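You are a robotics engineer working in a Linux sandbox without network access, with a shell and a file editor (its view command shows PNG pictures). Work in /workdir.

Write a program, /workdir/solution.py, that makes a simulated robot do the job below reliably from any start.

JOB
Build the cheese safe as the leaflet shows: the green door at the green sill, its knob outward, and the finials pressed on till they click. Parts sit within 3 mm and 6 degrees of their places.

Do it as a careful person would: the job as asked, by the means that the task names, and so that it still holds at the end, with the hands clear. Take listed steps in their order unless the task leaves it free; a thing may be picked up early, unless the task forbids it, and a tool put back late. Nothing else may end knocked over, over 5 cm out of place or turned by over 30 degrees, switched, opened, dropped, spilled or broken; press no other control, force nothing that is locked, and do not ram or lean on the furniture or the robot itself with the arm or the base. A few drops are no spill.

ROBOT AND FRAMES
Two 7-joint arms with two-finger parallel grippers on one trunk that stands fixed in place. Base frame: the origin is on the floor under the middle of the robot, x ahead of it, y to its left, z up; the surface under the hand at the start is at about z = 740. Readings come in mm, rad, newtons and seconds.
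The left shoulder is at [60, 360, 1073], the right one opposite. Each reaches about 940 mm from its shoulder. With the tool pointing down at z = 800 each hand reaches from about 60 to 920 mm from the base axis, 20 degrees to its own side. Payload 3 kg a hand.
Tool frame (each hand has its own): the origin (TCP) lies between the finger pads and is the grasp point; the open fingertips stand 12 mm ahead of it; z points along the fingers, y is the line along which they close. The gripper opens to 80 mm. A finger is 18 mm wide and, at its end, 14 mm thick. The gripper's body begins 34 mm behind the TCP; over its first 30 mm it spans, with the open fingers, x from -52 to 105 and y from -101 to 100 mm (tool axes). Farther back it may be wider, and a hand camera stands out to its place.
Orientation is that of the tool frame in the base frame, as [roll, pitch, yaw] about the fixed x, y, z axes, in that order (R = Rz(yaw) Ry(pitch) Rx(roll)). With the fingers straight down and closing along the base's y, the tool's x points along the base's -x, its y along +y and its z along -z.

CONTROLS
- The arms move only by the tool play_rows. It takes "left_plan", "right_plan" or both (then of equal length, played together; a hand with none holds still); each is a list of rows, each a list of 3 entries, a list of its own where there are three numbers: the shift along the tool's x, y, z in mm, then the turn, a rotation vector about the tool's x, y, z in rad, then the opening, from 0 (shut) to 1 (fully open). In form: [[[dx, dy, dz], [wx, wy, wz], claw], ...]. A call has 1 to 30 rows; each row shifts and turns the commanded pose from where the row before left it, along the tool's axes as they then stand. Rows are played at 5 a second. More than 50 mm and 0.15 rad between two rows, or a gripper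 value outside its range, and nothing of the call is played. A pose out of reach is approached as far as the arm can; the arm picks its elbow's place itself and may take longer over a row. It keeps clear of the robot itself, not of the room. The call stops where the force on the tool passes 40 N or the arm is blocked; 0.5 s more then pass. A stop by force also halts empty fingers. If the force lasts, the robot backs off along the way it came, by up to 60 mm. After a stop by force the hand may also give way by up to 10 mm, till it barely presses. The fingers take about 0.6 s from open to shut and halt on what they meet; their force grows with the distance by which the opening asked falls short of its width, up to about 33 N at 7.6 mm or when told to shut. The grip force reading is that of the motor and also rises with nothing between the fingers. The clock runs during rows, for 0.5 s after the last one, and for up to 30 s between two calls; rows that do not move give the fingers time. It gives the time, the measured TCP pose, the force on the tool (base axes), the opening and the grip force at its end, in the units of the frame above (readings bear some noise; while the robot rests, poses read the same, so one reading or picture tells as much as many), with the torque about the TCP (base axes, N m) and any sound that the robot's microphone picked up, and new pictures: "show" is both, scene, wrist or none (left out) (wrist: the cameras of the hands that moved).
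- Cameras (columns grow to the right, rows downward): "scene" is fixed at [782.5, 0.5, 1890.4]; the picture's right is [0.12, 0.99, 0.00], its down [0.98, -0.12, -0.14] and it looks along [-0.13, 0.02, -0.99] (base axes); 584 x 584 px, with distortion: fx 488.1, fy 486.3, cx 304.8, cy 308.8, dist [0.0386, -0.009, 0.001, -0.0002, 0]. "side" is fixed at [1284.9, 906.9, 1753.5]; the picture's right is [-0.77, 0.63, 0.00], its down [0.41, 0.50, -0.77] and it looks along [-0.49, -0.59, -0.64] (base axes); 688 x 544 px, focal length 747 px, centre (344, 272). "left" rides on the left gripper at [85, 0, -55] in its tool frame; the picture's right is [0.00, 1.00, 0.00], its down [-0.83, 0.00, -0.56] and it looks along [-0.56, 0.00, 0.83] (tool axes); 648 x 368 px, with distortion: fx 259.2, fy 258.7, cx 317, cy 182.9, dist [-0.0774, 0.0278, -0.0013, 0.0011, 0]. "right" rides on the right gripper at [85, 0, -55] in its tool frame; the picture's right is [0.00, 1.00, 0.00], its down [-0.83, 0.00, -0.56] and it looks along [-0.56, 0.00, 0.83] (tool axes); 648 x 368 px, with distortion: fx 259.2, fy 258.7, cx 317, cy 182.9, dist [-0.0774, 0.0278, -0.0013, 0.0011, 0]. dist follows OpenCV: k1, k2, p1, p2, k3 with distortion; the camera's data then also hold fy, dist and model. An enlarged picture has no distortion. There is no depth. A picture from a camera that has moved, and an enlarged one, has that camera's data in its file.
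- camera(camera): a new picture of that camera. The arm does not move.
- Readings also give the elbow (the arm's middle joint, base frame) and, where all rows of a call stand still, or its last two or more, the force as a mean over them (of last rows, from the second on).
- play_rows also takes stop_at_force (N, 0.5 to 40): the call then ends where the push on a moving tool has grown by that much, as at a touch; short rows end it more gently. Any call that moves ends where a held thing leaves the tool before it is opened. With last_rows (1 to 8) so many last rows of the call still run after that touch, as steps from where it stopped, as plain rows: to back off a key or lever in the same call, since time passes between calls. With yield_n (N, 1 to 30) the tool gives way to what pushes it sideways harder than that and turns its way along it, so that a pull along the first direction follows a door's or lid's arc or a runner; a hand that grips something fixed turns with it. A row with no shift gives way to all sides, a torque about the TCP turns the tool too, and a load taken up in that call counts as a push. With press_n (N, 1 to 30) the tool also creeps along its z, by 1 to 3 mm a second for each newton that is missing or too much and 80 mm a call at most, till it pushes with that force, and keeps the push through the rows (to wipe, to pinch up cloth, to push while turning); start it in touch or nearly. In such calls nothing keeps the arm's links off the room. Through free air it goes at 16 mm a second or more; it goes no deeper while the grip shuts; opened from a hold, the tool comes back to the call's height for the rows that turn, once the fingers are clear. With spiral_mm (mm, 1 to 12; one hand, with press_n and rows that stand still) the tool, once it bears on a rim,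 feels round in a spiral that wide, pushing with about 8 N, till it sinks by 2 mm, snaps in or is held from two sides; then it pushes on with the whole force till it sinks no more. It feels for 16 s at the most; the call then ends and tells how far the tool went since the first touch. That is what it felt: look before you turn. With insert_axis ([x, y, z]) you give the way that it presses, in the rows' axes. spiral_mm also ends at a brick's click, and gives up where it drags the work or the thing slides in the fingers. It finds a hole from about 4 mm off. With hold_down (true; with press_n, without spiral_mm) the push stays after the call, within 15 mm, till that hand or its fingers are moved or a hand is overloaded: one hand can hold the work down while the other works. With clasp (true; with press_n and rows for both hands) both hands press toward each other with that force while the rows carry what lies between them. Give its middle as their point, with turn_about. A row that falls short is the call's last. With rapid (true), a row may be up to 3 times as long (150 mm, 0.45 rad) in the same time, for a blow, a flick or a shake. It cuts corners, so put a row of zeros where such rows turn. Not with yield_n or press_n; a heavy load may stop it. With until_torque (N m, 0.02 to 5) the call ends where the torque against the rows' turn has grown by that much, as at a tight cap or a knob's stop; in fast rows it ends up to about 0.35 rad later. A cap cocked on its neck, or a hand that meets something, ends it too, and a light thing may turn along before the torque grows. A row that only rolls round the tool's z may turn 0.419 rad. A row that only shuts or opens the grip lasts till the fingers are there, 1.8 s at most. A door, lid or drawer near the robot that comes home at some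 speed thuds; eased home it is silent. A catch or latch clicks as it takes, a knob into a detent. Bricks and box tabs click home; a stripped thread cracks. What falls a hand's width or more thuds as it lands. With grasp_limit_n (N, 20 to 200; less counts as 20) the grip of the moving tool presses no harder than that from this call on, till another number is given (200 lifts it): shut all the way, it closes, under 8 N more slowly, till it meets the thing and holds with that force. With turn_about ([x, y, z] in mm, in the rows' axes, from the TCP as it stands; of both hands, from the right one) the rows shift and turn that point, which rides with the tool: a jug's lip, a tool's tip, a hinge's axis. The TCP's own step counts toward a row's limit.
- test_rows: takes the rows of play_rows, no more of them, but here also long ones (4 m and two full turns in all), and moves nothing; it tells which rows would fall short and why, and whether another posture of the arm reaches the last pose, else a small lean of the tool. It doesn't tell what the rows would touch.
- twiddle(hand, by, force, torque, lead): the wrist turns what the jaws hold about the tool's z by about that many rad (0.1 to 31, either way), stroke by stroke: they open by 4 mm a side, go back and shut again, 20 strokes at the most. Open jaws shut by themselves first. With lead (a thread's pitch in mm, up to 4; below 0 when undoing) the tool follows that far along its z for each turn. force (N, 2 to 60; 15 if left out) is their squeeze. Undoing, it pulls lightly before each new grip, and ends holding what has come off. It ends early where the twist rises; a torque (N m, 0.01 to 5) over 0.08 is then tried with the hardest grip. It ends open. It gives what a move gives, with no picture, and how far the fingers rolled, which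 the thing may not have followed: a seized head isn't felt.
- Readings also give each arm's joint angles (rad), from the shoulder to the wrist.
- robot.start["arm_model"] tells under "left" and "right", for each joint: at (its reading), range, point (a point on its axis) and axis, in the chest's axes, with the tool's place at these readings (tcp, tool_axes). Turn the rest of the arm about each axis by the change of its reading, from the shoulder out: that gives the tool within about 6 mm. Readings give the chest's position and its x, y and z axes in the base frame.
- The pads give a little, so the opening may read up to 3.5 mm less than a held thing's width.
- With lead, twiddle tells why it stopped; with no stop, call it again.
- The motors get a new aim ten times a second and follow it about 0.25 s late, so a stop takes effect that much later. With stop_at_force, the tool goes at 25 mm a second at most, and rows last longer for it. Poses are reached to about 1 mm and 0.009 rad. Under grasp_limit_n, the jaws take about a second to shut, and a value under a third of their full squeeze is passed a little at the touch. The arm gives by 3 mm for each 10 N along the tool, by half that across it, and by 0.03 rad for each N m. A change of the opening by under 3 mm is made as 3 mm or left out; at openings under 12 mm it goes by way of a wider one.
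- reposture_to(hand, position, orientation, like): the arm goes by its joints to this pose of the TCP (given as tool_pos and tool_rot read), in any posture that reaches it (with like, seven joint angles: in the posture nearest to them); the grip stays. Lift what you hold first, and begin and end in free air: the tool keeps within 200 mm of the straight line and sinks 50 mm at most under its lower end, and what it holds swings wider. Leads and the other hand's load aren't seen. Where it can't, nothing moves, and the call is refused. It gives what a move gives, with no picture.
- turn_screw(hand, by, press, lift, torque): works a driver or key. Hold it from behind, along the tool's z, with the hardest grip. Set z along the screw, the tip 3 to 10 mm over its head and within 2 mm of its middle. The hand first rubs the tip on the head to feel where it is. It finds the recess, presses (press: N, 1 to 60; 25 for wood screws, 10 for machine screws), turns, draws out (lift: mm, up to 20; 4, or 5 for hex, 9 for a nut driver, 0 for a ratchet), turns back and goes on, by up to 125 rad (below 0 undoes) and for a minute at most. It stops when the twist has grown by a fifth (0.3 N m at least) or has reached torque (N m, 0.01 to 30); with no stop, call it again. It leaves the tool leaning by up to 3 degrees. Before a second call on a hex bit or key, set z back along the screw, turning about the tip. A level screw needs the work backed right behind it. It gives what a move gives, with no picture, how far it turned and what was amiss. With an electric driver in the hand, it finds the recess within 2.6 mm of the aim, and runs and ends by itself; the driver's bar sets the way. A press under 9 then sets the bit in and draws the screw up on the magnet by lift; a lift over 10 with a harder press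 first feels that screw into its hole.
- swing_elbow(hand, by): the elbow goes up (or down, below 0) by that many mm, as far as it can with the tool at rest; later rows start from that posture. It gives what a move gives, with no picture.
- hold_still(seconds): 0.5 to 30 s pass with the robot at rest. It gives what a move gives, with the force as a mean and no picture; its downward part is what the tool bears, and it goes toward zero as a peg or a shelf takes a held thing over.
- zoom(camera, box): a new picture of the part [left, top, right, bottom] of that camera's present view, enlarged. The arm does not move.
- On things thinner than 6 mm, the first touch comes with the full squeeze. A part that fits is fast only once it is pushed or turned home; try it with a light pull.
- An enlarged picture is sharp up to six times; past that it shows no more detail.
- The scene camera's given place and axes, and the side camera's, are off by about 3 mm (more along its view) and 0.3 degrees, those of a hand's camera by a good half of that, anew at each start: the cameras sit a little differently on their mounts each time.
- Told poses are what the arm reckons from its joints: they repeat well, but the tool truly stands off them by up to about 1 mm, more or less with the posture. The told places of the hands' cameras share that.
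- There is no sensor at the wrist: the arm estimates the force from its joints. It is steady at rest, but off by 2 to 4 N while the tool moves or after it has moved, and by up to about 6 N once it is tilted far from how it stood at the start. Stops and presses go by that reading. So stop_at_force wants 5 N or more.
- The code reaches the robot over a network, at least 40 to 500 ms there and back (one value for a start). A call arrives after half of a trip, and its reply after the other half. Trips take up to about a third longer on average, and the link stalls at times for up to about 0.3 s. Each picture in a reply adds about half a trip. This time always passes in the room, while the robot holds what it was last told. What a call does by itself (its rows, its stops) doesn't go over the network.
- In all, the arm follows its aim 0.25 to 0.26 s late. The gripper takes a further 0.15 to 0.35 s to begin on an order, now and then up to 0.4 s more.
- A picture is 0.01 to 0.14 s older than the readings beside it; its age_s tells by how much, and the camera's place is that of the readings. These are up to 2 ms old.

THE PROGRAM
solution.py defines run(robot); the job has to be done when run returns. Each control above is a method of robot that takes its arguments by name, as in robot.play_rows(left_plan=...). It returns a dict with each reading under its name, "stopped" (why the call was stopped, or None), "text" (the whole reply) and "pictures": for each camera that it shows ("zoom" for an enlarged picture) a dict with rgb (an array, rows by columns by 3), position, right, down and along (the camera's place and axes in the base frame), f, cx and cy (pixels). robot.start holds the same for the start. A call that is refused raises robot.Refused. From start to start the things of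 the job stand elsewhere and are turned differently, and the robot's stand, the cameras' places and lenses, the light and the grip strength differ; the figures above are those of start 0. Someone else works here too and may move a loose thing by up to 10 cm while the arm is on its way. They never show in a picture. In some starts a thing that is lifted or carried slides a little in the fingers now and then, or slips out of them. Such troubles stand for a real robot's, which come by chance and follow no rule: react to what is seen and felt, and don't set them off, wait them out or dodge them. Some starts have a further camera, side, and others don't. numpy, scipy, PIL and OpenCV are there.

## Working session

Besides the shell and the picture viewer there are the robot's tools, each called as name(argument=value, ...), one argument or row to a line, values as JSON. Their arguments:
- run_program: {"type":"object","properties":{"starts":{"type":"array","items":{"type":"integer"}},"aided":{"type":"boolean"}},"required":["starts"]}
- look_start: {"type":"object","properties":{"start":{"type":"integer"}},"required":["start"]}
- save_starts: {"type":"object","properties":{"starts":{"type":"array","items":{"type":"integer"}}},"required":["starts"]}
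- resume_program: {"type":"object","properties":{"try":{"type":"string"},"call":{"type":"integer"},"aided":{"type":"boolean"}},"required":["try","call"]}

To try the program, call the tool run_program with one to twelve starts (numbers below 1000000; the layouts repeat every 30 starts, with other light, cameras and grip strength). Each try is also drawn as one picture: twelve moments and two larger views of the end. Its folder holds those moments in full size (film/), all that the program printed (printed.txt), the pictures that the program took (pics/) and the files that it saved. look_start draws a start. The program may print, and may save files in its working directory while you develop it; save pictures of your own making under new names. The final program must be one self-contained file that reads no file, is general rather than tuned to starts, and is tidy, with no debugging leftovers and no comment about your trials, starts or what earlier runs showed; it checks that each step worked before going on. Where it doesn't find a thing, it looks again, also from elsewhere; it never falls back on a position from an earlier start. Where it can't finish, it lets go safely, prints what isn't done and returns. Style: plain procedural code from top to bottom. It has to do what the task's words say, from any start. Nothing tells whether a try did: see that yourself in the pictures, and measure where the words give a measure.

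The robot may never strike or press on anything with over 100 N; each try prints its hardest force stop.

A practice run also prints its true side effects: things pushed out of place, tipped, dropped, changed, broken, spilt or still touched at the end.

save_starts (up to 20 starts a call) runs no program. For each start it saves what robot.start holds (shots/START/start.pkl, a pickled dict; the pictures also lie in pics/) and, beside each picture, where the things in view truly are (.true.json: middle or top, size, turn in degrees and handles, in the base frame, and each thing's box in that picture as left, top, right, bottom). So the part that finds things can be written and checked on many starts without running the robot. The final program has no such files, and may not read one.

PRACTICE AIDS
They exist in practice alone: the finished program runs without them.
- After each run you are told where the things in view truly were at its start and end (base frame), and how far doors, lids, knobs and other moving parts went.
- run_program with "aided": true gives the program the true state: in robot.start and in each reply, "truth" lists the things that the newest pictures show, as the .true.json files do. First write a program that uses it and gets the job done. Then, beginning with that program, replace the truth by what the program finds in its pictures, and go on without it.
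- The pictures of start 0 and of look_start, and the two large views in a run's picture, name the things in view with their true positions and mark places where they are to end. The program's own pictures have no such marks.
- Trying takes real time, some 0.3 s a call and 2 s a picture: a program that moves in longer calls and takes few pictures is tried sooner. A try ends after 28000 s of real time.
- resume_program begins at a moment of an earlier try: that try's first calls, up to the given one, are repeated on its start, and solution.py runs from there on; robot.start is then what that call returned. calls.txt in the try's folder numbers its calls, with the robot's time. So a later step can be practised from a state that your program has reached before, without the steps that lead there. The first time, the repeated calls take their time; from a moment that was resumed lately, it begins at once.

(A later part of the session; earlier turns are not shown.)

View /workdir/pics/sc0.png

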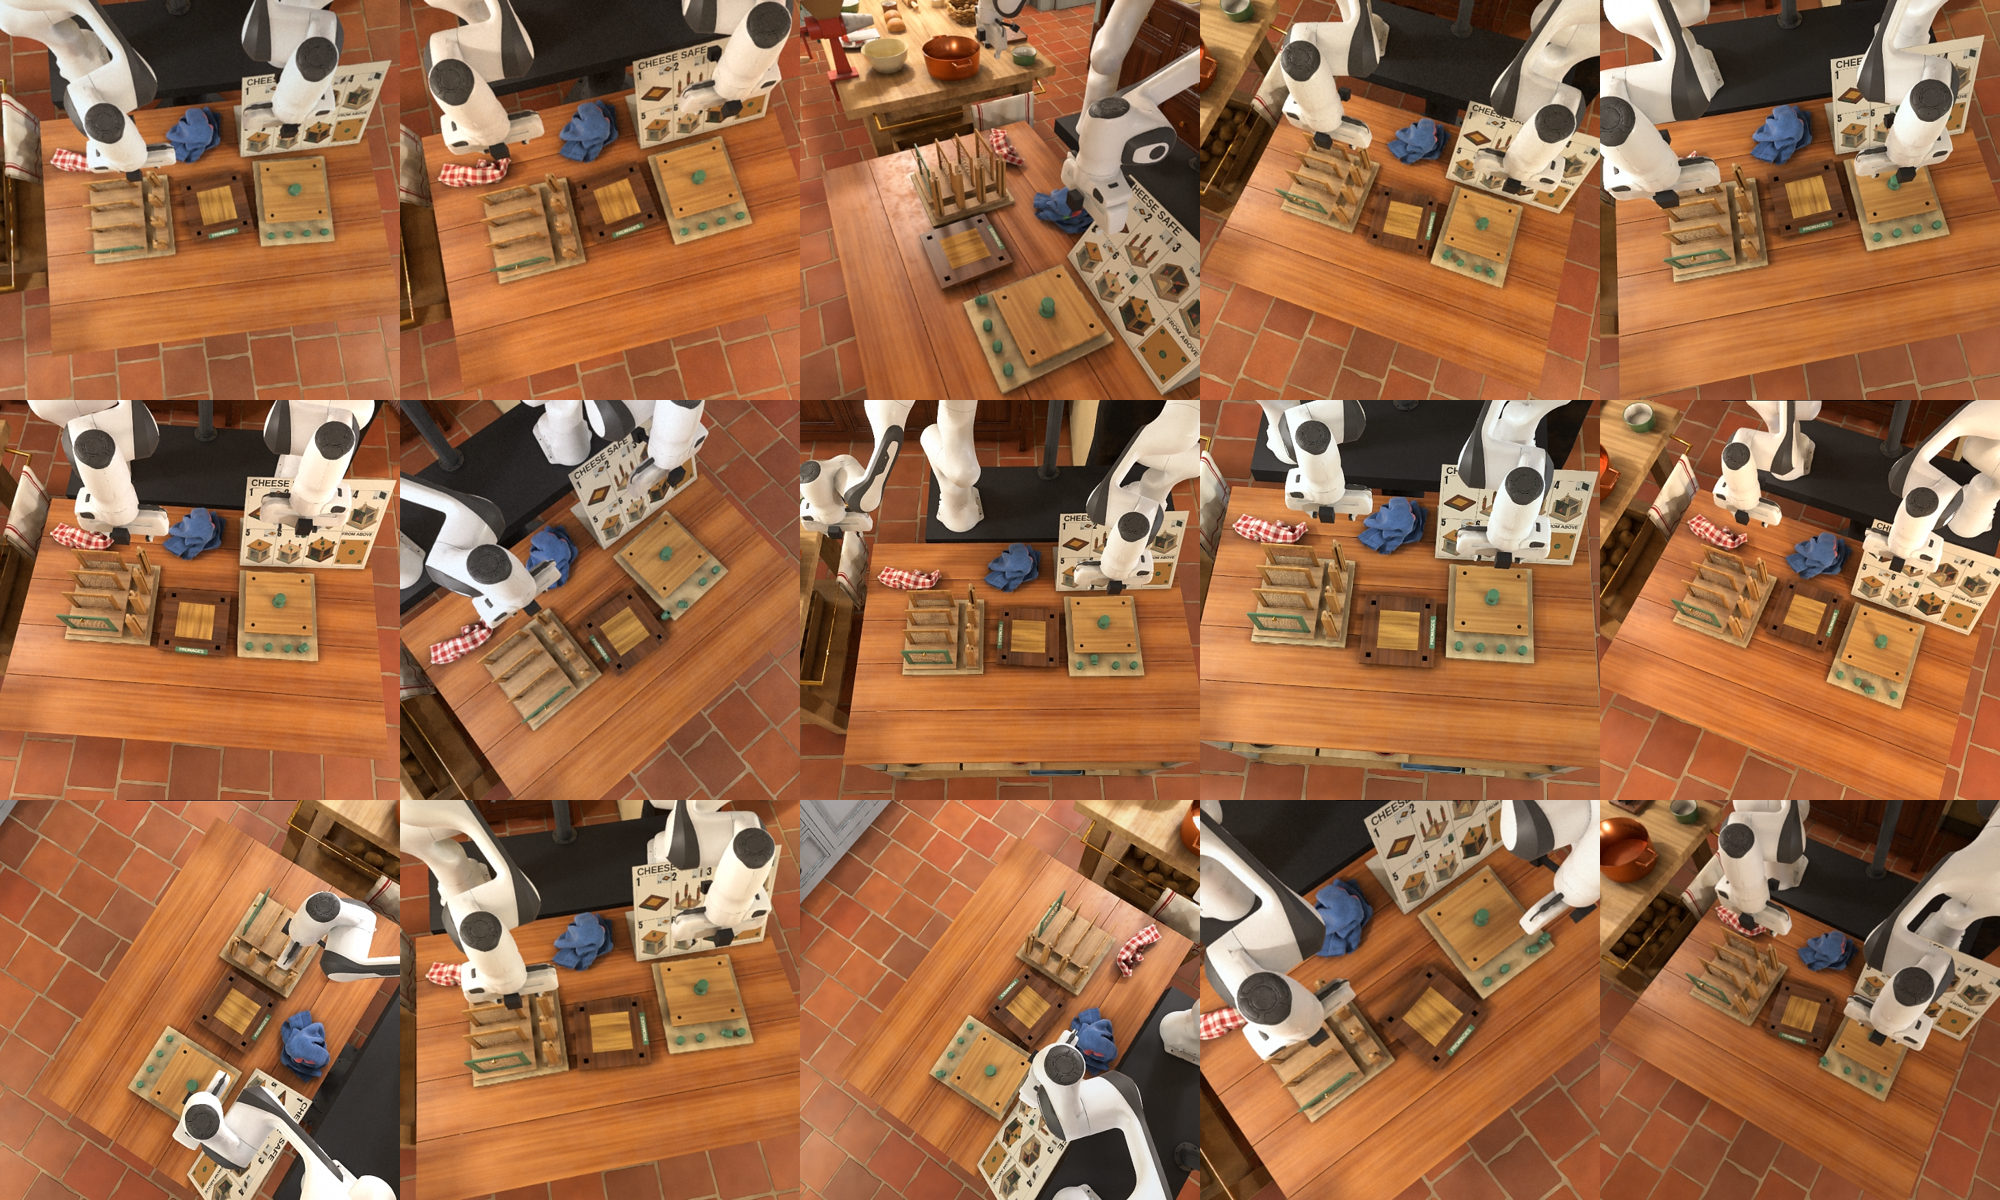

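View /workdir/pics/a.png

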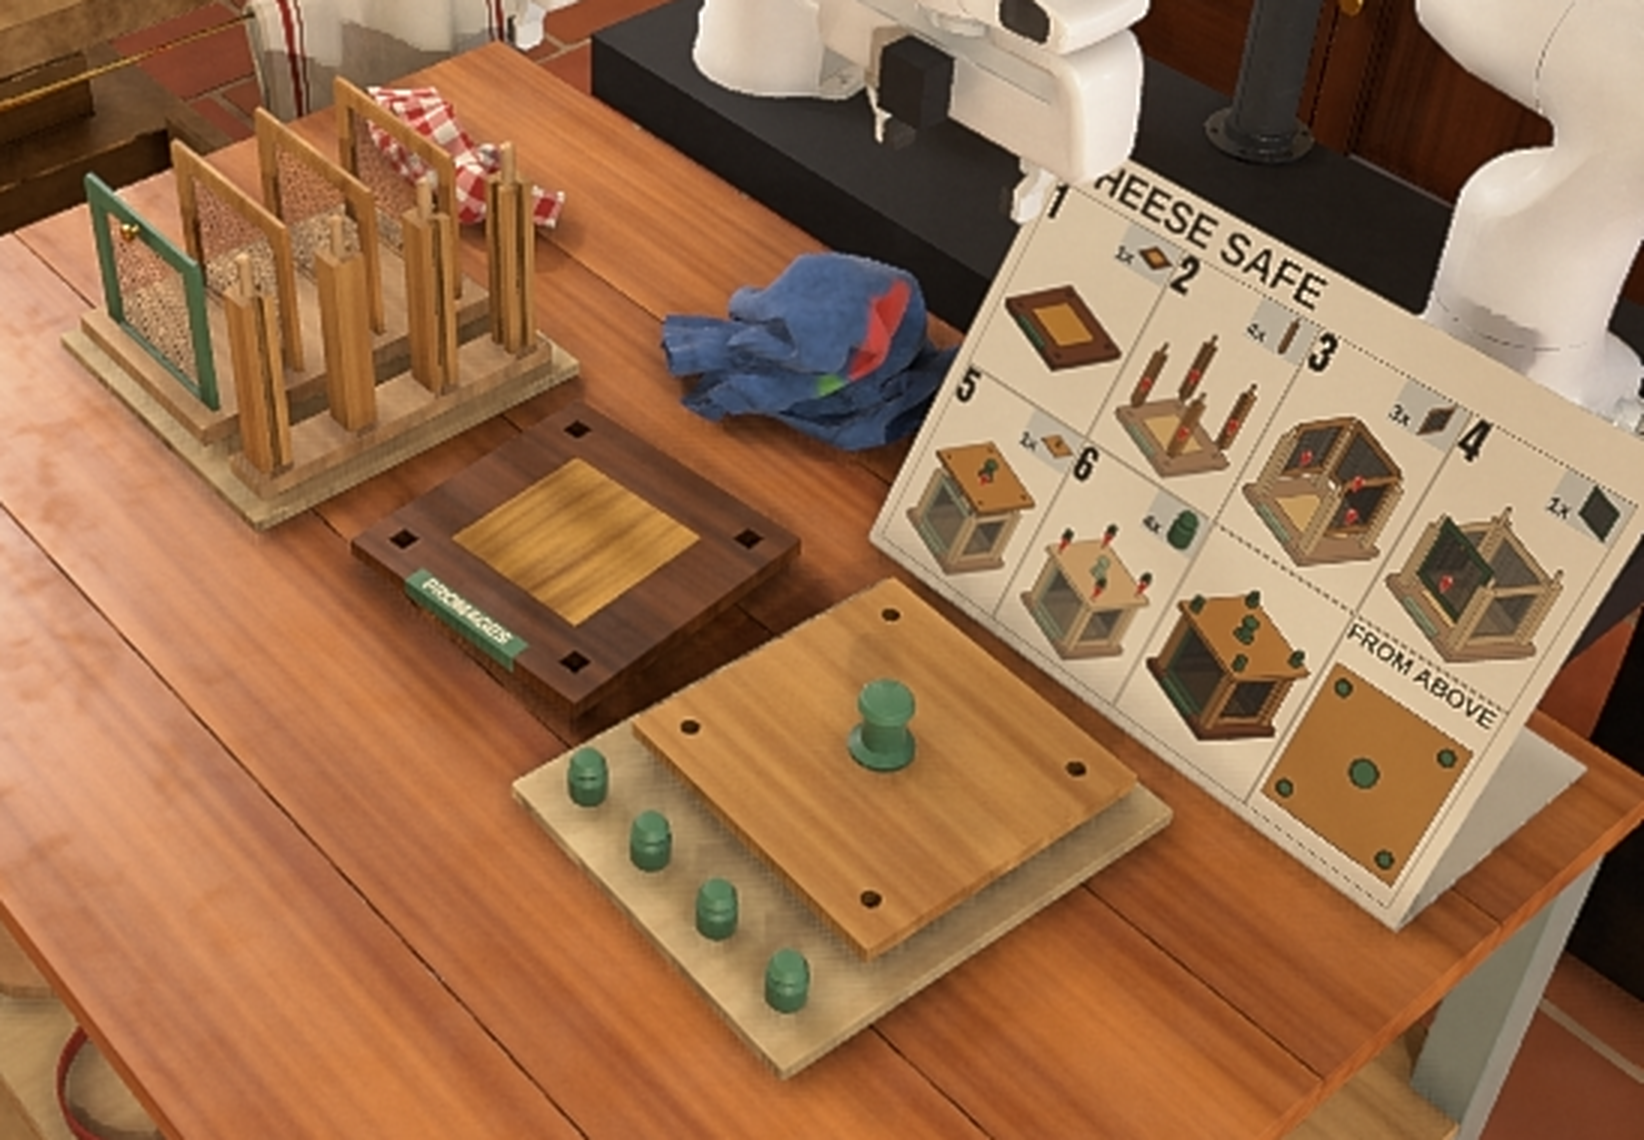

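```bash
cd /workdir; cat > dump.py <<'E'
import json,pickle,glob
for i in range(30):
    s=pickle.load(open(f'shots/{i}/start.pkl','rb'))
    th={}
    for f in glob.glob(f'shots/{i}/pics/*.true.json'):
        for x in json.load(open(f))['things']:
            th[(x['name'],str(x.get('centre',x.get('top'))))]=x
    t=sorted(th.values(),key=lambda x:x['name'])
    print('==',i,'side' in s['pictures'],s['left_tool_pos'],s['left_tool_rot'],s['right_tool_pos'],s['right_tool_rot'],s['pictures']['scene']['position'].tolist(),s['pictures']['scene']['f'])
    keep=('floor','roof','finial','leaflet','board','door')
    print('   '+'; '.join(f"{x['name'].split()[-1]} {[int(v) for v in x.get('centre',[])]} {x.get('yaw')} {x.get('tilt') or ''}" for x in t if x['name'].split()[-1] in keep))
    print('   posts',[(int(x['centre'][0]),x['yaw']) for x in t if 'post' in x['name']], 'other',{x['name'] for x in t if x['name'].split()[-1] not in keep+('post','panel')})
E
python3 dump.py; python3 - <<'E'
import json
for x in json.load(open('/workdir/shots/6/pics/000_scene.true.json'))['things']:
    if 'finial' in x['name']: print(x)
E
```

```text
== 0 True [476.1, 218.8, 1086.7] [3.141, 0.0, -3.141] [528.5, -151.4, 1047.1] [3.141, 0.0, -3.141] [782.5, 0.5, 1890.4] 488.1
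   floor [612, 49, 752] 96.0 ; roof [593, 314, 789] 87.0 ; door [731, -285, 821] 90.0 ; leaflet [350, 365, 873] 90.0 ; board [620, -245, 754] 90.0 ; finial [737, 217, 768] 87.0 ; finial [740, 277, 768] 87.0 ; finial [743, 337, 768] 87.0 ; finial [745, 397, 768] 87.0 
   posts [(725, 90.0), (655, 180.0), (585, 90.0), (515, 0.0)] other set()
== 1 True [541.4, 148.7, 1070.5] [3.142, 0.0, 3.141] [512.8, -360.4, 1070.9] [3.141, 0.0, -3.142] [866.0, -187.9, 1881.3] 530.9
   floor [650, -121, 752] 96.0 ; roof [642, 141, 789] 92.0 ; door [781, -435, 821] 90.0 ; leaflet [396, 208, 873] 91.0 ; board [672, 142, 751] 92.0 ; finial [793, 56, 768] 92.0 ; finial [791, 116, 768] 92.0 ; finial [789, 176, 768] 92.0 ; finial [787, 236, 768] 92.0 
   posts [(775, 90.0), (705, 180.0), (635, 90.0), (565, 0.0)] other set()
== 2 True [515.8, 234.8, 1002.9] [-3.142, 0.0, -3.141] [382.9, -627.4, 1018.2] [3.14, 0.0, 3.141] [946.0, 732.6, 1665.6] 581.6
   floor [754, 20, 752] -90.0 ; roof [640, 305, 789] 90.0 ; door [781, -285, 821] 90.0 ; leaflet [398, 369, 873] 89.0 ; finial [776, 201, 764] -42.0 90; finial [788, 275, 768] 90.0 ; finial [788, 335, 768] 90.0 ; finial [788, 395, 768] 90.0 
   posts [(775, 90.0), (705, 180.0), (635, 90.0), (565, 0.0)] other {'copper jam pan'}
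== 3 True [591.4, 297.8, 1059.0] [3.14, 0.0, 3.14] [643.9, -159.1, 1098.6] [3.141, 0.0, 3.14] [977.8, 154.9, 1854.3] 472.3
   floor [709, 44, 752] -174.0 ; roof [640, 305, 789] 90.0 ; door [781, -285, 821] 90.0 ; leaflet [406, 346, 873] 90.0 ; board [670, 305, 751] 90.0 ; finial [779, 223, 764] -50.0 90; finial [788, 275, 768] 90.0 ; finial [788, 335, 768] 90.0 ; finial [784, 377, 764] -160.0 90
   posts [(775, 90.0), (705, 180.0), (635, 90.0), (565, 0.0)] other set()
== 4 True [593.1, 137.4, 1022.1] [-3.141, 0.0, -3.142] [586.6, -349.7, 1092.2] [-3.141, 0.0, 3.141] [925.5, -127.5, 1846.1] 556.5
   floor [528, -60, 752] 94.0 ; roof [540, 202, 789] 91.0 ; door [681, -385, 821] 90.0 ; board [570, -345, 754] 90.0 ; board [570, 203, 751] 91.0 ; finial [690, 116, 768] 91.0 ; finial [688, 176, 768] 91.0 ; finial [687, 236, 768] 91.0 ; finial [685, 296, 768] 91.0 
   posts [(675, 90.0), (605, 180.0), (535, 90.0), (465, 0.0)] other set()
== 5 True [449.2, 282.2, 1061.1] [3.141, 0.0, 3.14] [514.2, -132.1, 1077.0] [-3.142, 0.0, 3.141] [969.2, 97.3, 1846.8] 518.1
   floor [623, 27, 752] 88.0 ; roof [544, 289, 789] 91.0 ; door [681, -285, 821] 90.0 ; leaflet [302, 367, 873] 92.0 ; board [574, 289, 751] 91.0 ; finial [694, 201, 768] 91.0 ; finial [693, 261, 768] 91.0 ; finial [692, 321, 768] 91.0 ; finial [689, 366, 764] -81.0 90
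   posts [(675, 90.0), (605, 180.0), (535, 90.0), (465, 0.0)] other set()
== 6 True [482.6, 359.0, 1083.0] [3.141, -0.002, 3.14] [509.3, -85.0, 1043.4] [-3.14, -0.002, 3.142] [779.8, -46.7, 1892.6] 513.7
   floor [698, 83, 752] -3.0 ; roof [589, 347, 789] 93.0 ; door [731, -235, 821] 90.0 ; leaflet [343, 420, 873] 90.0 ; board [620, -195, 754] 90.0 ; finial [743, 219, 756] -84.0 143; finial [752, 286, 764] -48.0 90; finial [735, 386, 768] 93.0 ; finial [731, 446, 768] 93.0 
   posts [(725, 90.0), (655, 180.0), (585, 90.0), (515, 0.0)] other set()
== 7 True [559.1, 105.2, 1099.4] [3.141, 0.0, -3.142] [314.8, -693.4, 1004.3] [-3.142, 0.0, -3.142] [1146.5, -176.4, 2212.4] 653.7
   floor [580, -104, 752] -4.0 ; roof [540, 155, 789] 90.0 ; door [681, -435, 821] 90.0 ; finial [688, 65, 768] 90.0 ; finial [670, 115, 764] -28.0 90; finial [688, 185, 768] 90.0 ; finial [688, 245, 768] 90.0 
   posts [(675, 90.0), (605, 180.0), (535, 90.0), (465, 0.0)] other {'checked napkin', 'red tea towel'}
== 8 True [624.6, 271.4, 1099.7] [3.142, -0.002, -3.14] [516.6, -131.3, 1066.4] [-3.141, 0.0, -3.142] [1192.2, 101.6, 2155.3] 747.8
   floor [701, 41, 752] -180.0 ; roof [590, 305, 789] 90.0 ; door [731, -285, 821] 90.0 ; board [620, -245, 754] 90.0 ; board [620, 305, 751] 90.0 ; finial [738, 215, 768] 90.0 ; finial [738, 275, 768] 90.0 ; finial [738, 335, 768] 90.0 ; finial [738, 395, 768] 90.0 
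   posts [(725, 90.0), (655, 180.0), (585, 90.0), (515, 0.0)] other set()
== 9 True [513.7, 161.3, 1090.8] [-3.142, 0.0, -3.141] [481.0, -299.8, 1007.5] [-3.141, 0.0, -3.141] [1120.5, 134.1, 2170.1] 642.7
   floor [629, -66, 752] -179.0 ; roof [640, 205, 789] 90.0 ; door [781, -385, 821] 90.0 ; leaflet [402, 265, 873] 90.0 ; finial [788, 115, 768] 90.0 ; finial [788, 175, 768] 90.0 ; finial [800, 218, 764] -99.0 90; finial [788, 295, 768] 90.0 
   posts [(775, 90.0), (705, 180.0), (635, 90.0), (565, 0.0)] other {'checked napkin'}
== 10 True [547.2, 316.3, 1079.9] [3.141, 0.002, -3.141] [566.6, -202.9, 1038.2] [3.141, 0.0, 3.141] [603.8, 198.5, 2235.6] 635.0
   floor [602, 22, 752] -92.0 ; roof [598, 314, 789] 90.0 ; door [731, -285, 821] 90.0 ; leaflet [354, 363, 873] 88.0 ; board [620, -245, 754] 90.0 ; finial [746, 224, 768] 90.0 ; finial [746, 284, 768] 90.0 ; finial [746, 344, 768] 90.0 ; finial [746, 404, 768] 90.0 
   posts [(725, 90.0), (655, 180.0), (585, 90.0), (515, 0.0)] other set()
== 11 True [526.7, 283.0, 1057.7] [3.14, 0.0, 3.136] [569.7, -187.5, 1003.5] [3.141, 0.0, -3.142] [963.5, -40.0, 1838.5] 560.9
   floor [622, 29, 752] 176.0 ; roof [541, 319, 789] 88.0 ; door [681, -285, 821] 90.0 ; board [570, -245, 754] 90.0 ; board [571, 318, 751] 88.0 ; finial [685, 223, 768] 88.0 ; finial [687, 283, 768] 88.0 ; finial [687, 360, 764] -144.0 90; finial [692, 403, 768] 88.0 
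   posts [(675, 90.0), (605, 180.0), (535, 90.0), (465, 0.0)] other set()
== 12 True [407.0, 52.7, 1076.0] [-3.142, 0.002, -3.141] [310.0, -697.4, 1002.4] [3.142, 0.0, 3.14] [477.1, 121.0, 1938.0] 481.0
   floor [557, -118, 752] 82.0 ; roof [536, 145, 789] 92.0 ; door [681, -435, 821] 90.0 ; leaflet [300, 215, 873] 90.0 ; finial [687, 60, 768] 92.0 ; finial [685, 120, 768] 92.0 ; finial [683, 180, 768] 92.0 ; finial [672, 252, 764] -162.0 90
   posts [(675, 90.0), (605, 180.0), (535, 90.0), (465, 0.0)] other {'checked napkin'}
== 13 True [667.1, 189.3, 1064.7] [-3.141, 0.0, 3.141] [564.4, -344.1, 1063.9] [-3.141, 0.0, -3.141] [751.2, -248.0, 1895.7] 622.6
   floor [675, -110, 752] 102.0 ; roof [540, 155, 789] 90.0 ; door [681, -435, 821] 90.0 ; board [570, -395, 754] 90.0 ; board [570, 155, 751] 90.0 ; finial [688, 65, 768] 90.0 ; finial [688, 125, 768] 90.0 ; finial [689, 217, 764] -145.0 90; finial [686, 262, 764] -105.0 90
   posts [(675, 90.0), (605, 180.0), (535, 90.0), (465, 0.0)] other set()
== 14 True [615.5, 292.3, 1073.4] [3.141, 0.0, 3.142] [503.9, -133.9, 1100.7] [-3.141, 0.0, -3.141] [895.4, 239.6, 1851.6] 457.9
   floor [581, 33, 752] 101.0 ; roof [540, 305, 789] 90.0 ; door [681, -285, 821] 90.0 ; board [570, -245, 754] 90.0 ; board [570, 305, 751] 90.0 ; finial [699, 192, 764] 23.0 90; finial [688, 275, 768] 90.0 ; finial [688, 335, 768] 90.0 ; finial [688, 395, 768] 90.0 
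   posts [(675, 90.0), (605, 180.0), (535, 90.0), (465, 0.0)] other set()
== 15 True [641.8, 244.0, 1050.4] [-3.141, 0.002, -3.141] [533.3, -299.6, 1014.0] [3.141, 0.0, 3.142] [651.8, -143.4, 1873.7] 505.9
   floor [545, -34, 752] 89.0 ; roof [540, 255, 789] 90.0 ; door [681, -335, 821] 90.0 ; board [570, -295, 754] 90.0 ; board [570, 255, 751] 90.0 ; finial [679, 130, 764] -146.0 90; finial [688, 225, 768] 90.0 ; finial [689, 279, 764] 16.0 90; finial [688, 345, 768] 90.0 
   posts [(675, 90.0), (605, 180.0), (535, 90.0), (465, 0.0)] other set()
== 16 True [654.7, 176.0, 1043.5] [-3.142, 0.002, 3.14] [345.2, -667.4, 1026.6] [-3.142, 0.0, -3.14] [825.9, -211.2, 1977.9] 516.8
   floor [705, -62, 752] 98.0 ; roof [640, 205, 789] 90.0 ; door [781, -385, 821] 90.0 ; leaflet [405, 226, 873] 89.0 ; board [670, 205, 751] 90.0 ; finial [788, 115, 768] 90.0 ; finial [788, 175, 768] 90.0 ; finial [788, 235, 768] 90.0 ; finial [789, 311, 764] -11.0 90
   posts [(775, 90.0), (705, 180.0), (635, 90.0), (565, 0.0)] other set()
== 17 True [518.7, 211.2, 1025.7] [-3.142, 0.0, -3.141] [665.2, -207.4, 1030.1] [-3.142, 0.0, 3.14] [955.2, 174.7, 1847.4] 455.1
   floor [638, -10, 752] 0.0 ; roof [590, 255, 789] 90.0 ; door [731, -335, 821] 90.0 ; leaflet [346, 322, 873] 89.0 ; board [620, -295, 754] 90.0 ; finial [731, 159, 764] 49.0 90; finial [738, 225, 768] 90.0 ; finial [726, 293, 764] -151.0 90; finial [738, 345, 768] 90.0 
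   posts [(725, 90.0), (655, 180.0), (585, 90.0), (515, 0.0)] other set()
== 18 True [555.3, 321.6, 1065.0] [-3.141, -0.002, -3.139] [542.7, -118.5, 1007.0] [-3.141, 0.0, 3.141] [777.5, -14.0, 2250.1] 771.1
   floor [702, 80, 752] -87.0 ; roof [588, 358, 789] 90.0 ; door [731, -235, 821] 90.0 ; board [620, -195, 754] 90.0 ; board [618, 358, 751] 90.0 ; finial [742, 205, 752] -97.0 90; finial [729, 291, 764] 172.0 90; finial [736, 388, 768] 90.0 ; finial [736, 448, 768] 90.0 
   posts [(725, 90.0), (655, 180.0), (585, 90.0), (515, 0.0)] other set()
== 19 True [462.2, 291.1, 1080.3] [3.141, 0.0, -3.142] [551.0, -221.2, 1079.6] [-3.141, 0.0, 3.14] [941.3, -86.9, 1841.4] 601.1
   floor [580, 39, 752] 82.0 ; roof [590, 305, 789] 90.0 ; door [731, -285, 821] 90.0 ; leaflet [345, 344, 873] 91.0 ; board [620, -245, 754] 90.0 ; finial [738, 215, 768] 90.0 ; finial [726, 271, 764] 3.0 90; finial [738, 335, 768] 90.0 ; finial [738, 395, 768] 90.0 
   posts [(725, 90.0), (655, 180.0), (585, 90.0), (515, 0.0)] other set()
== 20 True [646.5, 254.6, 1007.1] [3.141, 0.0, 3.141] [571.2, -226.6, 1089.7] [3.141, 0.0, 3.141] [797.8, 253.8, 1878.4] 498.2
   floor [696, 31, 752] 11.0 ; roof [595, 303, 789] 93.0 ; door [731, -285, 821] 90.0 ; board [620, -245, 754] 90.0 ; board [625, 305, 751] 93.0 ; finial [747, 221, 768] 93.0 ; finial [744, 300, 764] 24.0 90; finial [741, 341, 768] 93.0 ; finial [738, 401, 768] 93.0 
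   posts [(725, 90.0), (655, 180.0), (585, 90.0), (515, 0.0)] other set()
== 21 True [652.4, 185.8, 1101.9] [-3.141, 0.0, -3.141] [319.8, -689.8, 1009.7] [-3.141, 0.0, -3.141] [830.7, -77.1, 1967.9] 496.4
   floor [646, -110, 752] 97.0 ; roof [646, 150, 789] 91.0 ; door [781, -435, 821] 90.0 ; finial [777, 82, 764] -29.0 90; finial [794, 123, 768] 91.0 ; finial [785, 174, 764] 62.0 90; finial [792, 243, 768] 91.0 
   posts [(775, 90.0), (705, 180.0), (635, 90.0), (565, 0.0)] other {'checked napkin', 'red tea towel'}
== 22 True [553.5, 346.6, 1001.6] [-3.141, 0.0, -3.141] [387.9, -622.6, 1040.4] [3.142, 0.0, 3.138] [713.8, -366.9, 1964.7] 639.9
   floor [663, 35, 752] 104.0 ; roof [590, 305, 789] 90.0 ; door [731, -285, 821] 90.0 ; leaflet [351, 350, 873] 89.0 ; board [620, 305, 751] 90.0 ; finial [738, 215, 768] 90.0 ; finial [738, 275, 768] 90.0 ; finial [748, 355, 764] 22.0 90; finial [738, 395, 768] 90.0 
   posts [(725, 90.0), (655, 180.0), (585, 90.0), (515, 0.0)] other set()
== 23 True [324.5, 686.1, 1011.7] [-3.141, 0.0, 3.14] [520.0, -102.5, 1043.8] [-3.141, -0.002, -3.141] [1057.4, 87.5, 1898.4] 529.5
   floor [730, 93, 752] -82.0 ; roof [640, 355, 789] 90.0 ; door [781, -235, 821] 90.0 ; leaflet [393, 429, 873] 90.0 ; finial [788, 265, 768] 90.0 ; finial [776, 330, 764] 65.0 90; finial [788, 385, 768] 90.0 ; finial [781, 467, 764] -11.0 90
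   posts [(775, 90.0), (705, 180.0), (635, 90.0), (565, 0.0)] other {'blue t-shirt'}
== 24 True [618.8, 285.2, 1033.3] [-3.142, 0.0, -3.142] [641.5, -262.0, 1066.3] [3.141, 0.0, -3.141] [790.1, 217.8, 1865.1] 511.7
   floor [637, -22, 752] 89.0 ; roof [598, 248, 789] 91.0 ; door [731, -335, 821] 90.0 ; board [620, -295, 754] 90.0 ; board [628, 248, 751] 91.0 ; finial [748, 161, 768] 91.0 ; finial [747, 221, 768] 91.0 ; finial [745, 281, 768] 91.0 ; finial [744, 341, 768] 91.0 
   posts [(725, 90.0), (655, 180.0), (585, 90.0), (515, 0.0)] other set()
== 25 True [530.2, 191.9, 1072.1] [3.14, 0.0, 3.138] [579.7, -199.4, 1037.8] [-3.141, 0.0, -3.142] [1059.1, 40.6, 1840.5] 502.1
   floor [657, -30, 752] -178.0 ; roof [640, 255, 789] 90.0 ; door [781, -335, 821] 90.0 ; leaflet [397, 321, 873] 89.0 ; board [670, -295, 754] 90.0 ; finial [771, 90, 752] 88.0 90; finial [783, 215, 764] 57.0 90; finial [788, 285, 768] 90.0 ; finial [802, 326, 764] -14.0 90
   posts [(775, 90.0), (705, 180.0), (635, 90.0), (565, 0.0)] other set()
== 26 True [442.9, 323.4, 1086.7] [3.141, 0.002, -3.142] [591.2, -171.8, 1073.0] [3.141, 0.0, -3.141] [1002.5, 232.7, 1841.3] 466.5
   floor [628, 84, 752] 90.0 ; roof [590, 355, 789] 90.0 ; door [731, -235, 821] 90.0 ; leaflet [352, 430, 873] 91.0 ; board [620, -195, 754] 90.0 ; finial [736, 209, 752] -90.0 90; finial [747, 310, 764] -85.0 90; finial [738, 385, 768] 90.0 ; finial [743, 439, 764] 25.0 90
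   posts [(725, 90.0), (655, 180.0), (585, 90.0), (515, 0.0)] other set()
== 27 True [595.1, 233.3, 1068.1] [3.141, 0.0, 3.142] [469.8, -304.2, 1026.5] [3.142, 0.0, -3.14] [1250.2, -45.0, 2141.0] 751.3
   floor [738, -65, 752] 0.0 ; roof [640, 205, 789] 90.0 ; door [781, -385, 821] 90.0 ; leaflet [403, 262, 873] 91.0 ; finial [788, 115, 768] 90.0 ; finial [788, 175, 768] 90.0 ; finial [782, 217, 764] -71.0 90; finial [788, 295, 768] 90.0 
   posts [(775, 90.0), (705, 180.0), (635, 90.0), (565, 0.0)] other {'checked napkin'}
== 28 True [562.7, 310.1, 1046.9] [-3.141, 0.0, 3.14] [539.6, -196.2, 1058.0] [-3.142, 0.0, 3.141] [1072.8, 80.4, 1839.8] 517.0
   floor [696, 25, 752] 96.0 ; roof [640, 305, 789] 90.0 ; door [781, -285, 821] 90.0 ; leaflet [399, 374, 873] 91.0 ; board [670, 305, 751] 90.0 ; finial [795, 190, 764] -123.0 90; finial [798, 257, 764] 69.0 90; finial [788, 335, 768] 90.0 ; finial [788, 395, 768] 90.0 
   posts [(775, 90.0), (705, 180.0), (635, 90.0), (565, 0.0)] other set()
== 29 True [453.8, 731.3, 996.9] [3.142, 0.0, -3.141] [468.4, -230.0, 1001.8] [3.14, 0.001, 3.138] [281.5, 423.8, 1938.2] 711.4
   floor [716, 10, 752] -93.0 ; roof [705, -257, 789] -89.0 ; door [569, 335, 821] -90.0 ; board [675, -258, 751] -89.0 ; finial [564, -114, 752] 92.0 90; finial [557, -229, 768] -89.0 ; finial [555, -269, 764] 175.0 90; finial [567, -328, 764] -154.0 90
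   posts [(575, -90.0), (645, 0.0), (715, -90.0), (785, 180.0)] other set()
{'name': 'wooden finial', 'centre': [743.0, 219.0, 756.0], 'size': [24.0, 24.0, 33.0], 'yaw': -84.0, 'tilt': 143, 'foot_top_z': [735.0, 777.0], 'box': [381, 306, 396, 321]}
{'name': 'wooden finial', 'centre': [752.0, 286.0, 764.0], 'size': [24.0, 24.0, 33.0], 'yaw': -48.0, 'tilt': 90, 'foot_top_z': [749.0, 778.0], 'box': [405, 293, 421, 304]}
{'name': 'wooden finial', 'centre': [735.0, 386.0, 768.0], 'size': [24.0, 24.0, 33.0], 'yaw': 93.0, 'tilt': 0, 'foot_top_z': [752.0, 785.0], 'box': [436, 259, 449, 272]}
{'name': 'wooden finial', 'centre': [731.0, 446.0, 768.0], 'size': [24.0, 24.0, 33.0], 'yaw': 93.0, 'tilt': 0, 'foot_top_z': [752.0, 785.0], 'box': [454, 241, 468, 255]}
```

View /workdir/pics/sc1.png

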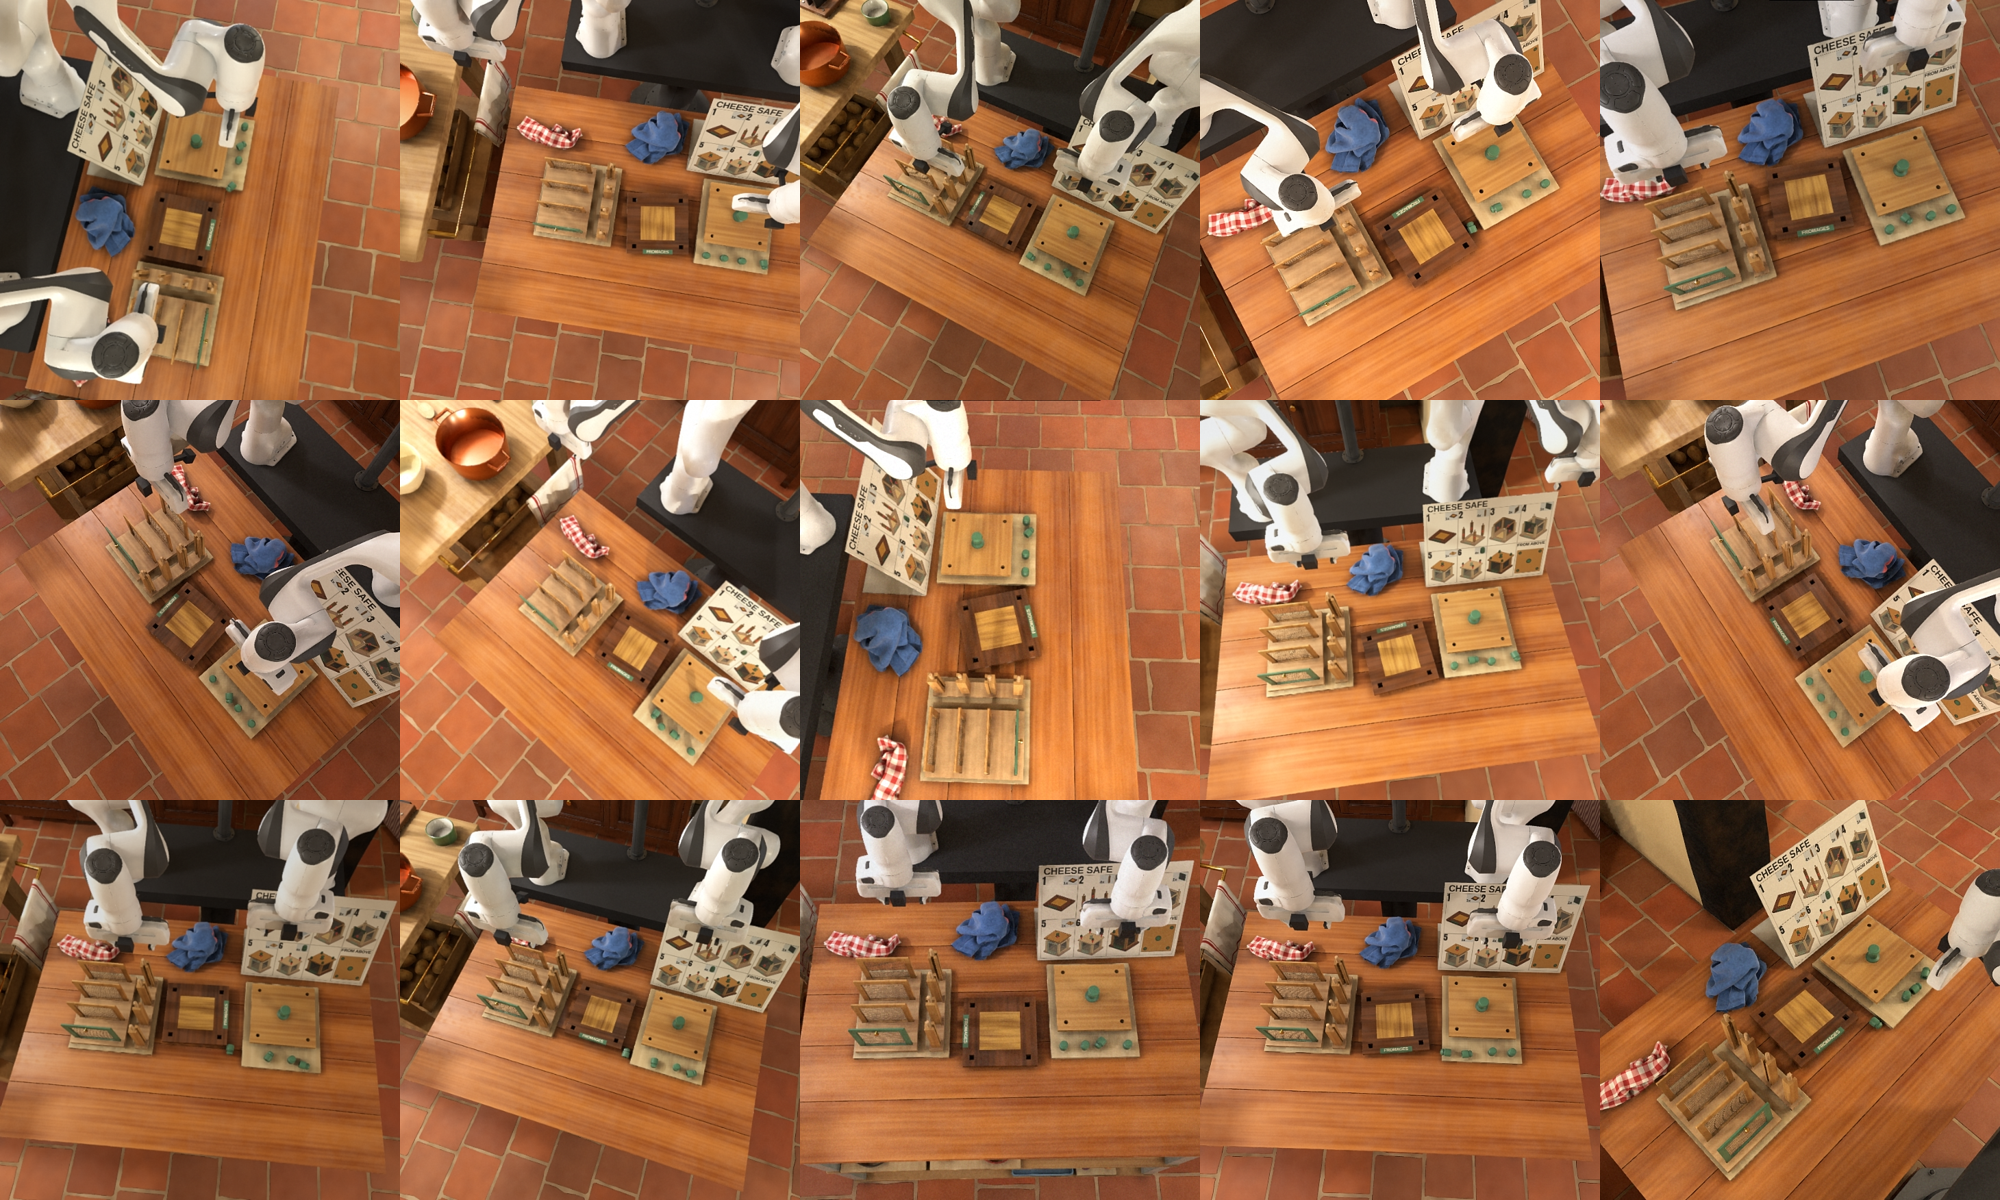

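```bash
cd /workdir; cat > base.py <<'E'
import numpy as np, cv2, pickle
from scipy.spatial.transform import Rotation as Rot
from PIL import Image
S={}
def note(r):
    S['r']=r; return r
def pose(h):
    r=S['r']; return np.array(r[h+'_tool_pos'],float), Rot.from_euler('xyz',r[h+'_tool_rot']).as_matrix()
def down(yaw,tilt=0):
    return Rot.from_euler('z',yaw,degrees=True).as_matrix()@np.diag([-1.,1,-1])@Rot.from_euler('y',tilt,degrees=True).as_matrix()
def rows_to(p,R,q,Q,claw,step=45,turn=0.14):
    w=Rot.from_matrix(R.T@Q).as_rotvec()
    n=int(max(1,np.ceil(np.linalg.norm(q-p)/step),np.ceil(np.linalg.norm(w)/turn)))
    rows=[];C=R.copy()
    for i in range(n):
        rows.append([(C.T@(q-p)/n).tolist(),(w/n).tolist(),claw]); C=C@Rot.from_rotvec(w/n).as_matrix()
    return rows
def go(robot,h,q,Q=None,claw=1.0,step=45,**k):
    p,R=pose(h); Q=R if Q is None else Q
    rows=rows_to(p,R,np.array(q,float),Q,claw,step)
    for i in range(0,len(rows),30):
        r=note(robot.play_rows(**{h+'_plan':rows[i:i+30]},**k))
        if r['stopped']: print('stopped',r['stopped']); break
    p,R=pose(h)
    print(h,'go err',np.round(p-q,1),np.round(Rot.from_matrix(R@Q.T).as_rotvec(),4),r[h+'_force'],r[h+'_width'])
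    return r
def save(name,pic):
    Image.fromarray(pic['rgb']).save(name+'.png'); pickle.dump(pic,open(name+'.pkl','wb'))
def project(pic,P):
    d=np.atleast_2d(P)-pic['position']; z=d@pic['along']
    return np.stack([pic['cx']+pic['f']*(d@pic['right'])/z,pic['cy']+pic.get('fy',pic['f'])*(d@pic['down'])/z],-1)
E
cat base.py > solution.py; cat >> solution.py <<'E'
def zoom(robot,cam,pic,P,half,name):
    u,v=project(pic,np.array(P,float))[0]
    r=robot.zoom(camera=cam,box=[int(u-half),int(v-half),int(u+half),int(v+half)])
    z=r['pictures']['zoom']; save(name,z); print(name,{k:(v if k!='rgb' else v.shape) for k,v in z.items()}, list(r))
def run(robot):
    note(robot.start)
    print(robot.start['truth'][:2])
    r=go(robot,'left',[450,620,1150]); print(r['text'])
    go(robot,'right',[450,-520,1150])
    sp=robot.start['pictures']['side']; sc=robot.start['pictures']['scene']
    zoom(robot,'side',sp,[350,365,873],140,'leaf')
    zoom(robot,'side',sp,[620,-145,844],70,'posts')
    zoom(robot,'scene',sc,[620,-145,900],65,'posts_top')
    zoom(robot,'scene',sc,[612,49,764],65,'floor_top')
    go(robot,'right',[725,-145,1000],down(0))
    r=robot.camera(camera='right'); print(list(r)); pic=r['pictures']['right']; save('r1',pic)
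    zoom(robot,'right',pic,[725,-145,920],60,'r1z')
    zoom(robot,'right',pic,[655,-145,920],60,'r1z2')
    go(robot,'right',[560,-60,1000],down(-90))
    pic=robot.camera(camera='right')['pictures']['right']; save('r2',pic)
    zoom(robot,'right',pic,[585,-145,850],120,'r2z')
    go(robot,'right',[450,-520,1150],down(0))
    go(robot,'left',[650,49,1100],down(0))
    go(robot,'left',[650,49,880],down(0))
    pic=robot.camera(camera='left')['pictures']['left']; save('l1',pic)
    zoom(robot,'left',pic,[700,-20,764],50,'l1z')
    go(robot,'left',[740,300,880],down(0))
    pic=robot.camera(camera='left')['pictures']['left']; save('l2',pic)
    zoom(robot,'left',pic,[740,277,770],50,'l2z')
E
```

```text
(no output)
```

run_program(
  starts=[0],
  aided=true,
)

```text
start 0: the program crashed; ended at 7 s after 3 calls; force stops 0; side effects: none; picture: runs/003_start0/film.png
truly, at the start (base frame, mm): cheese safe floor middle [612.0, 49.0, 752.0], turned 96.0 degrees; grooved post middle [725.0, -145.0, 844.0], turned 90.0 degrees; grooved post middle [655.0, -145.0, 844.0], turned 180.0 degrees; grooved post middle [585.0, -145.0, 844.0], turned 90.0 degrees; grooved post middle [515.0, -145.0, 844.0], turned 0.0 degrees; gauze door middle [731.0, -285.0, 821.0], turned 90.0 degrees; gauze panel middle [655.0, -285.0, 821.0], turned 90.0 degrees; gauze panel middle [585.0, -285.0, 821.0], turned 90.0 degrees; gauze panel middle [515.0, -285.0, 821.0], turned 90.0 degrees; cheese safe roof middle [593.0, 314.0, 789.0], turned 87.0 degrees; wooden finial middle [737.0, 217.0, 768.0], turned 87.0 degrees; wooden finial middle [740.0, 277.0, 768.0], turned 87.0 degrees; wooden finial middle [743.0, 337.0, 768.0], turned 87.0 degrees; wooden finial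 middle [745.0, 397.0, 768.0], turned 87.0 degrees; panel board middle [620.0, -245.0, 754.0], turned 90.0 degrees; leaflet middle [350.0, 365.0, 873.0], turned 90.0 degrees
truly, at the end (base frame, mm): cheese safe floor middle [612.0, 49.0, 752.0], turned 96.0 degrees; grooved post middle [725.0, -145.0, 844.0], turned 90.0 degrees; grooved post middle [655.0, -145.0, 844.0], turned 180.0 degrees; grooved post middle [585.0, -145.0, 844.0], turned 90.0 degrees; grooved post middle [515.0, -145.0, 844.0], turned 0.0 degrees; gauze door middle [731.0, -285.0, 821.0], turned 90.0 degrees; gauze panel middle [655.0, -285.0, 821.0], turned 90.0 degrees; gauze panel middle [585.0, -285.0, 821.0], turned 90.0 degrees; gauze panel middle [515.0, -285.0, 821.0], turned 90.0 degrees; cheese safe roof middle [593.0, 314.0, 789.0], turned 87.0 degrees; wooden finial middle [737.0, 217.0, 768.0], turned 87.0 degrees; wooden finial middle [740.0, 277.0, 768.0], turned 87.0 degrees; wooden finial middle [743.0, 337.0, 768.0], turned 87.0 degrees; wooden finial middle [745.0, 397.0, 768.0], turned 87.0 degrees; checked napkin middle [402.0, -384.0, 765.0], its own corners [[380.0, -382.0, 752.0], [381.0, -269.0, 744.0], [400.0, -497.0, 772.0], [367.0, -445.0, 740.0]], 19% lying open; leaflet middle [350.0, 365.0, 873.0], turned 90.0 degrees
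[{'name': 'cheese safe floor', 'centre': [612.0, 49.0, 752.0], 'size': [210.0, 210.0, 24.0], 'yaw': 96.0, 'tilt': 0, 'foot_top_z': [740.0, 764.0]}, {'name': 'grooved post', 'centre': [725.0, -145.0, 844.0], 'size': [24.0, 24.0, 180.0], 'yaw': 90.0, 'tilt': 0, 'foot_top_z': [754.0, 934.0]}]
left go err [ 0.  -1.1 -0.2] [0. 0. 0.] [0.4, 0.5, 0.3] 80.1
time: 3.5
left_tool_pos: [450.0, 618.9, 1149.8]
left_tool_rot: [3.141, 0.0, -3.141]
left_force: [0.4, 0.5, 0.3]
left_torque: [-0.06, 0.23, -0.05]
left_width: 80.1
left_grasp_force: 0.1
left_joint angles: [-0.131, -0.314, -0.405, 2.175, -0.127, 1.26, -0.48]
left_elbow: [31.0, 389.0, 1397.0]
right_tool_pos: [528.4, -151.3, 1047.1]
right_tool_rot: [3.141, 0.0, -3.141]
right_force: [1.4, 0.3, -1.8]
right_torque: [-0.02, 0.11, -0.01]
right_width: 80.1
right_grasp_force: 0.0
right_joint angles: [0.332, -0.077, 0.086, 2.224, 0.009, 0.995, 0.414]
right_elbow: [112.4, -335.1, 1393.9]
left joints allow a turn about the tool's z of: [3.84, -2.618]
chest position: [0.0, -0.0, 1073.1]
chest axes: [[1.0, 0.0, 0.0], [0.0, 1.0, -0.0001], [0.0, 0.0001, 1.0]]
right go err [0.5 0.3 0.7] [0. 0. 0.] [-0.3, 0.5, 0.0] 80.1
Traceback (most recent call last):
  File "solution.py", line 42, in run
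    zoom(robot,'side',sp,[350,365,873],140,'leaf')
    ~~~~^^^^^^^^^^^^^^^^^^^^^^^^^^^^^^^^^^^^^^^^^^
  File "solution.py", line 34, in zoom
    r=robot.zoom(camera=cam,box=[int(u-half),int(v-half),int(u+half),int(v+half)])
Refused: 695 is not a number from 0 to 688
```

```bash
cd /workdir; sed -i "s/    r=robot.zoom(camera=cam,box=\[int(u-half),int(v-half),int(u+half),int(v+half)\])/    H,W=pic['rgb'].shape[:2]; u=np.clip(u,half,W-half); v=np.clip(v,half,H-half)\n&/" solution.py; ls runs/*; cat runs/*/calls.txt
```

```text
calls.txt
film
film.png
pics
printed.txt
solution.py
1 3.5 s play_rows
2 6.7 s play_rows
```

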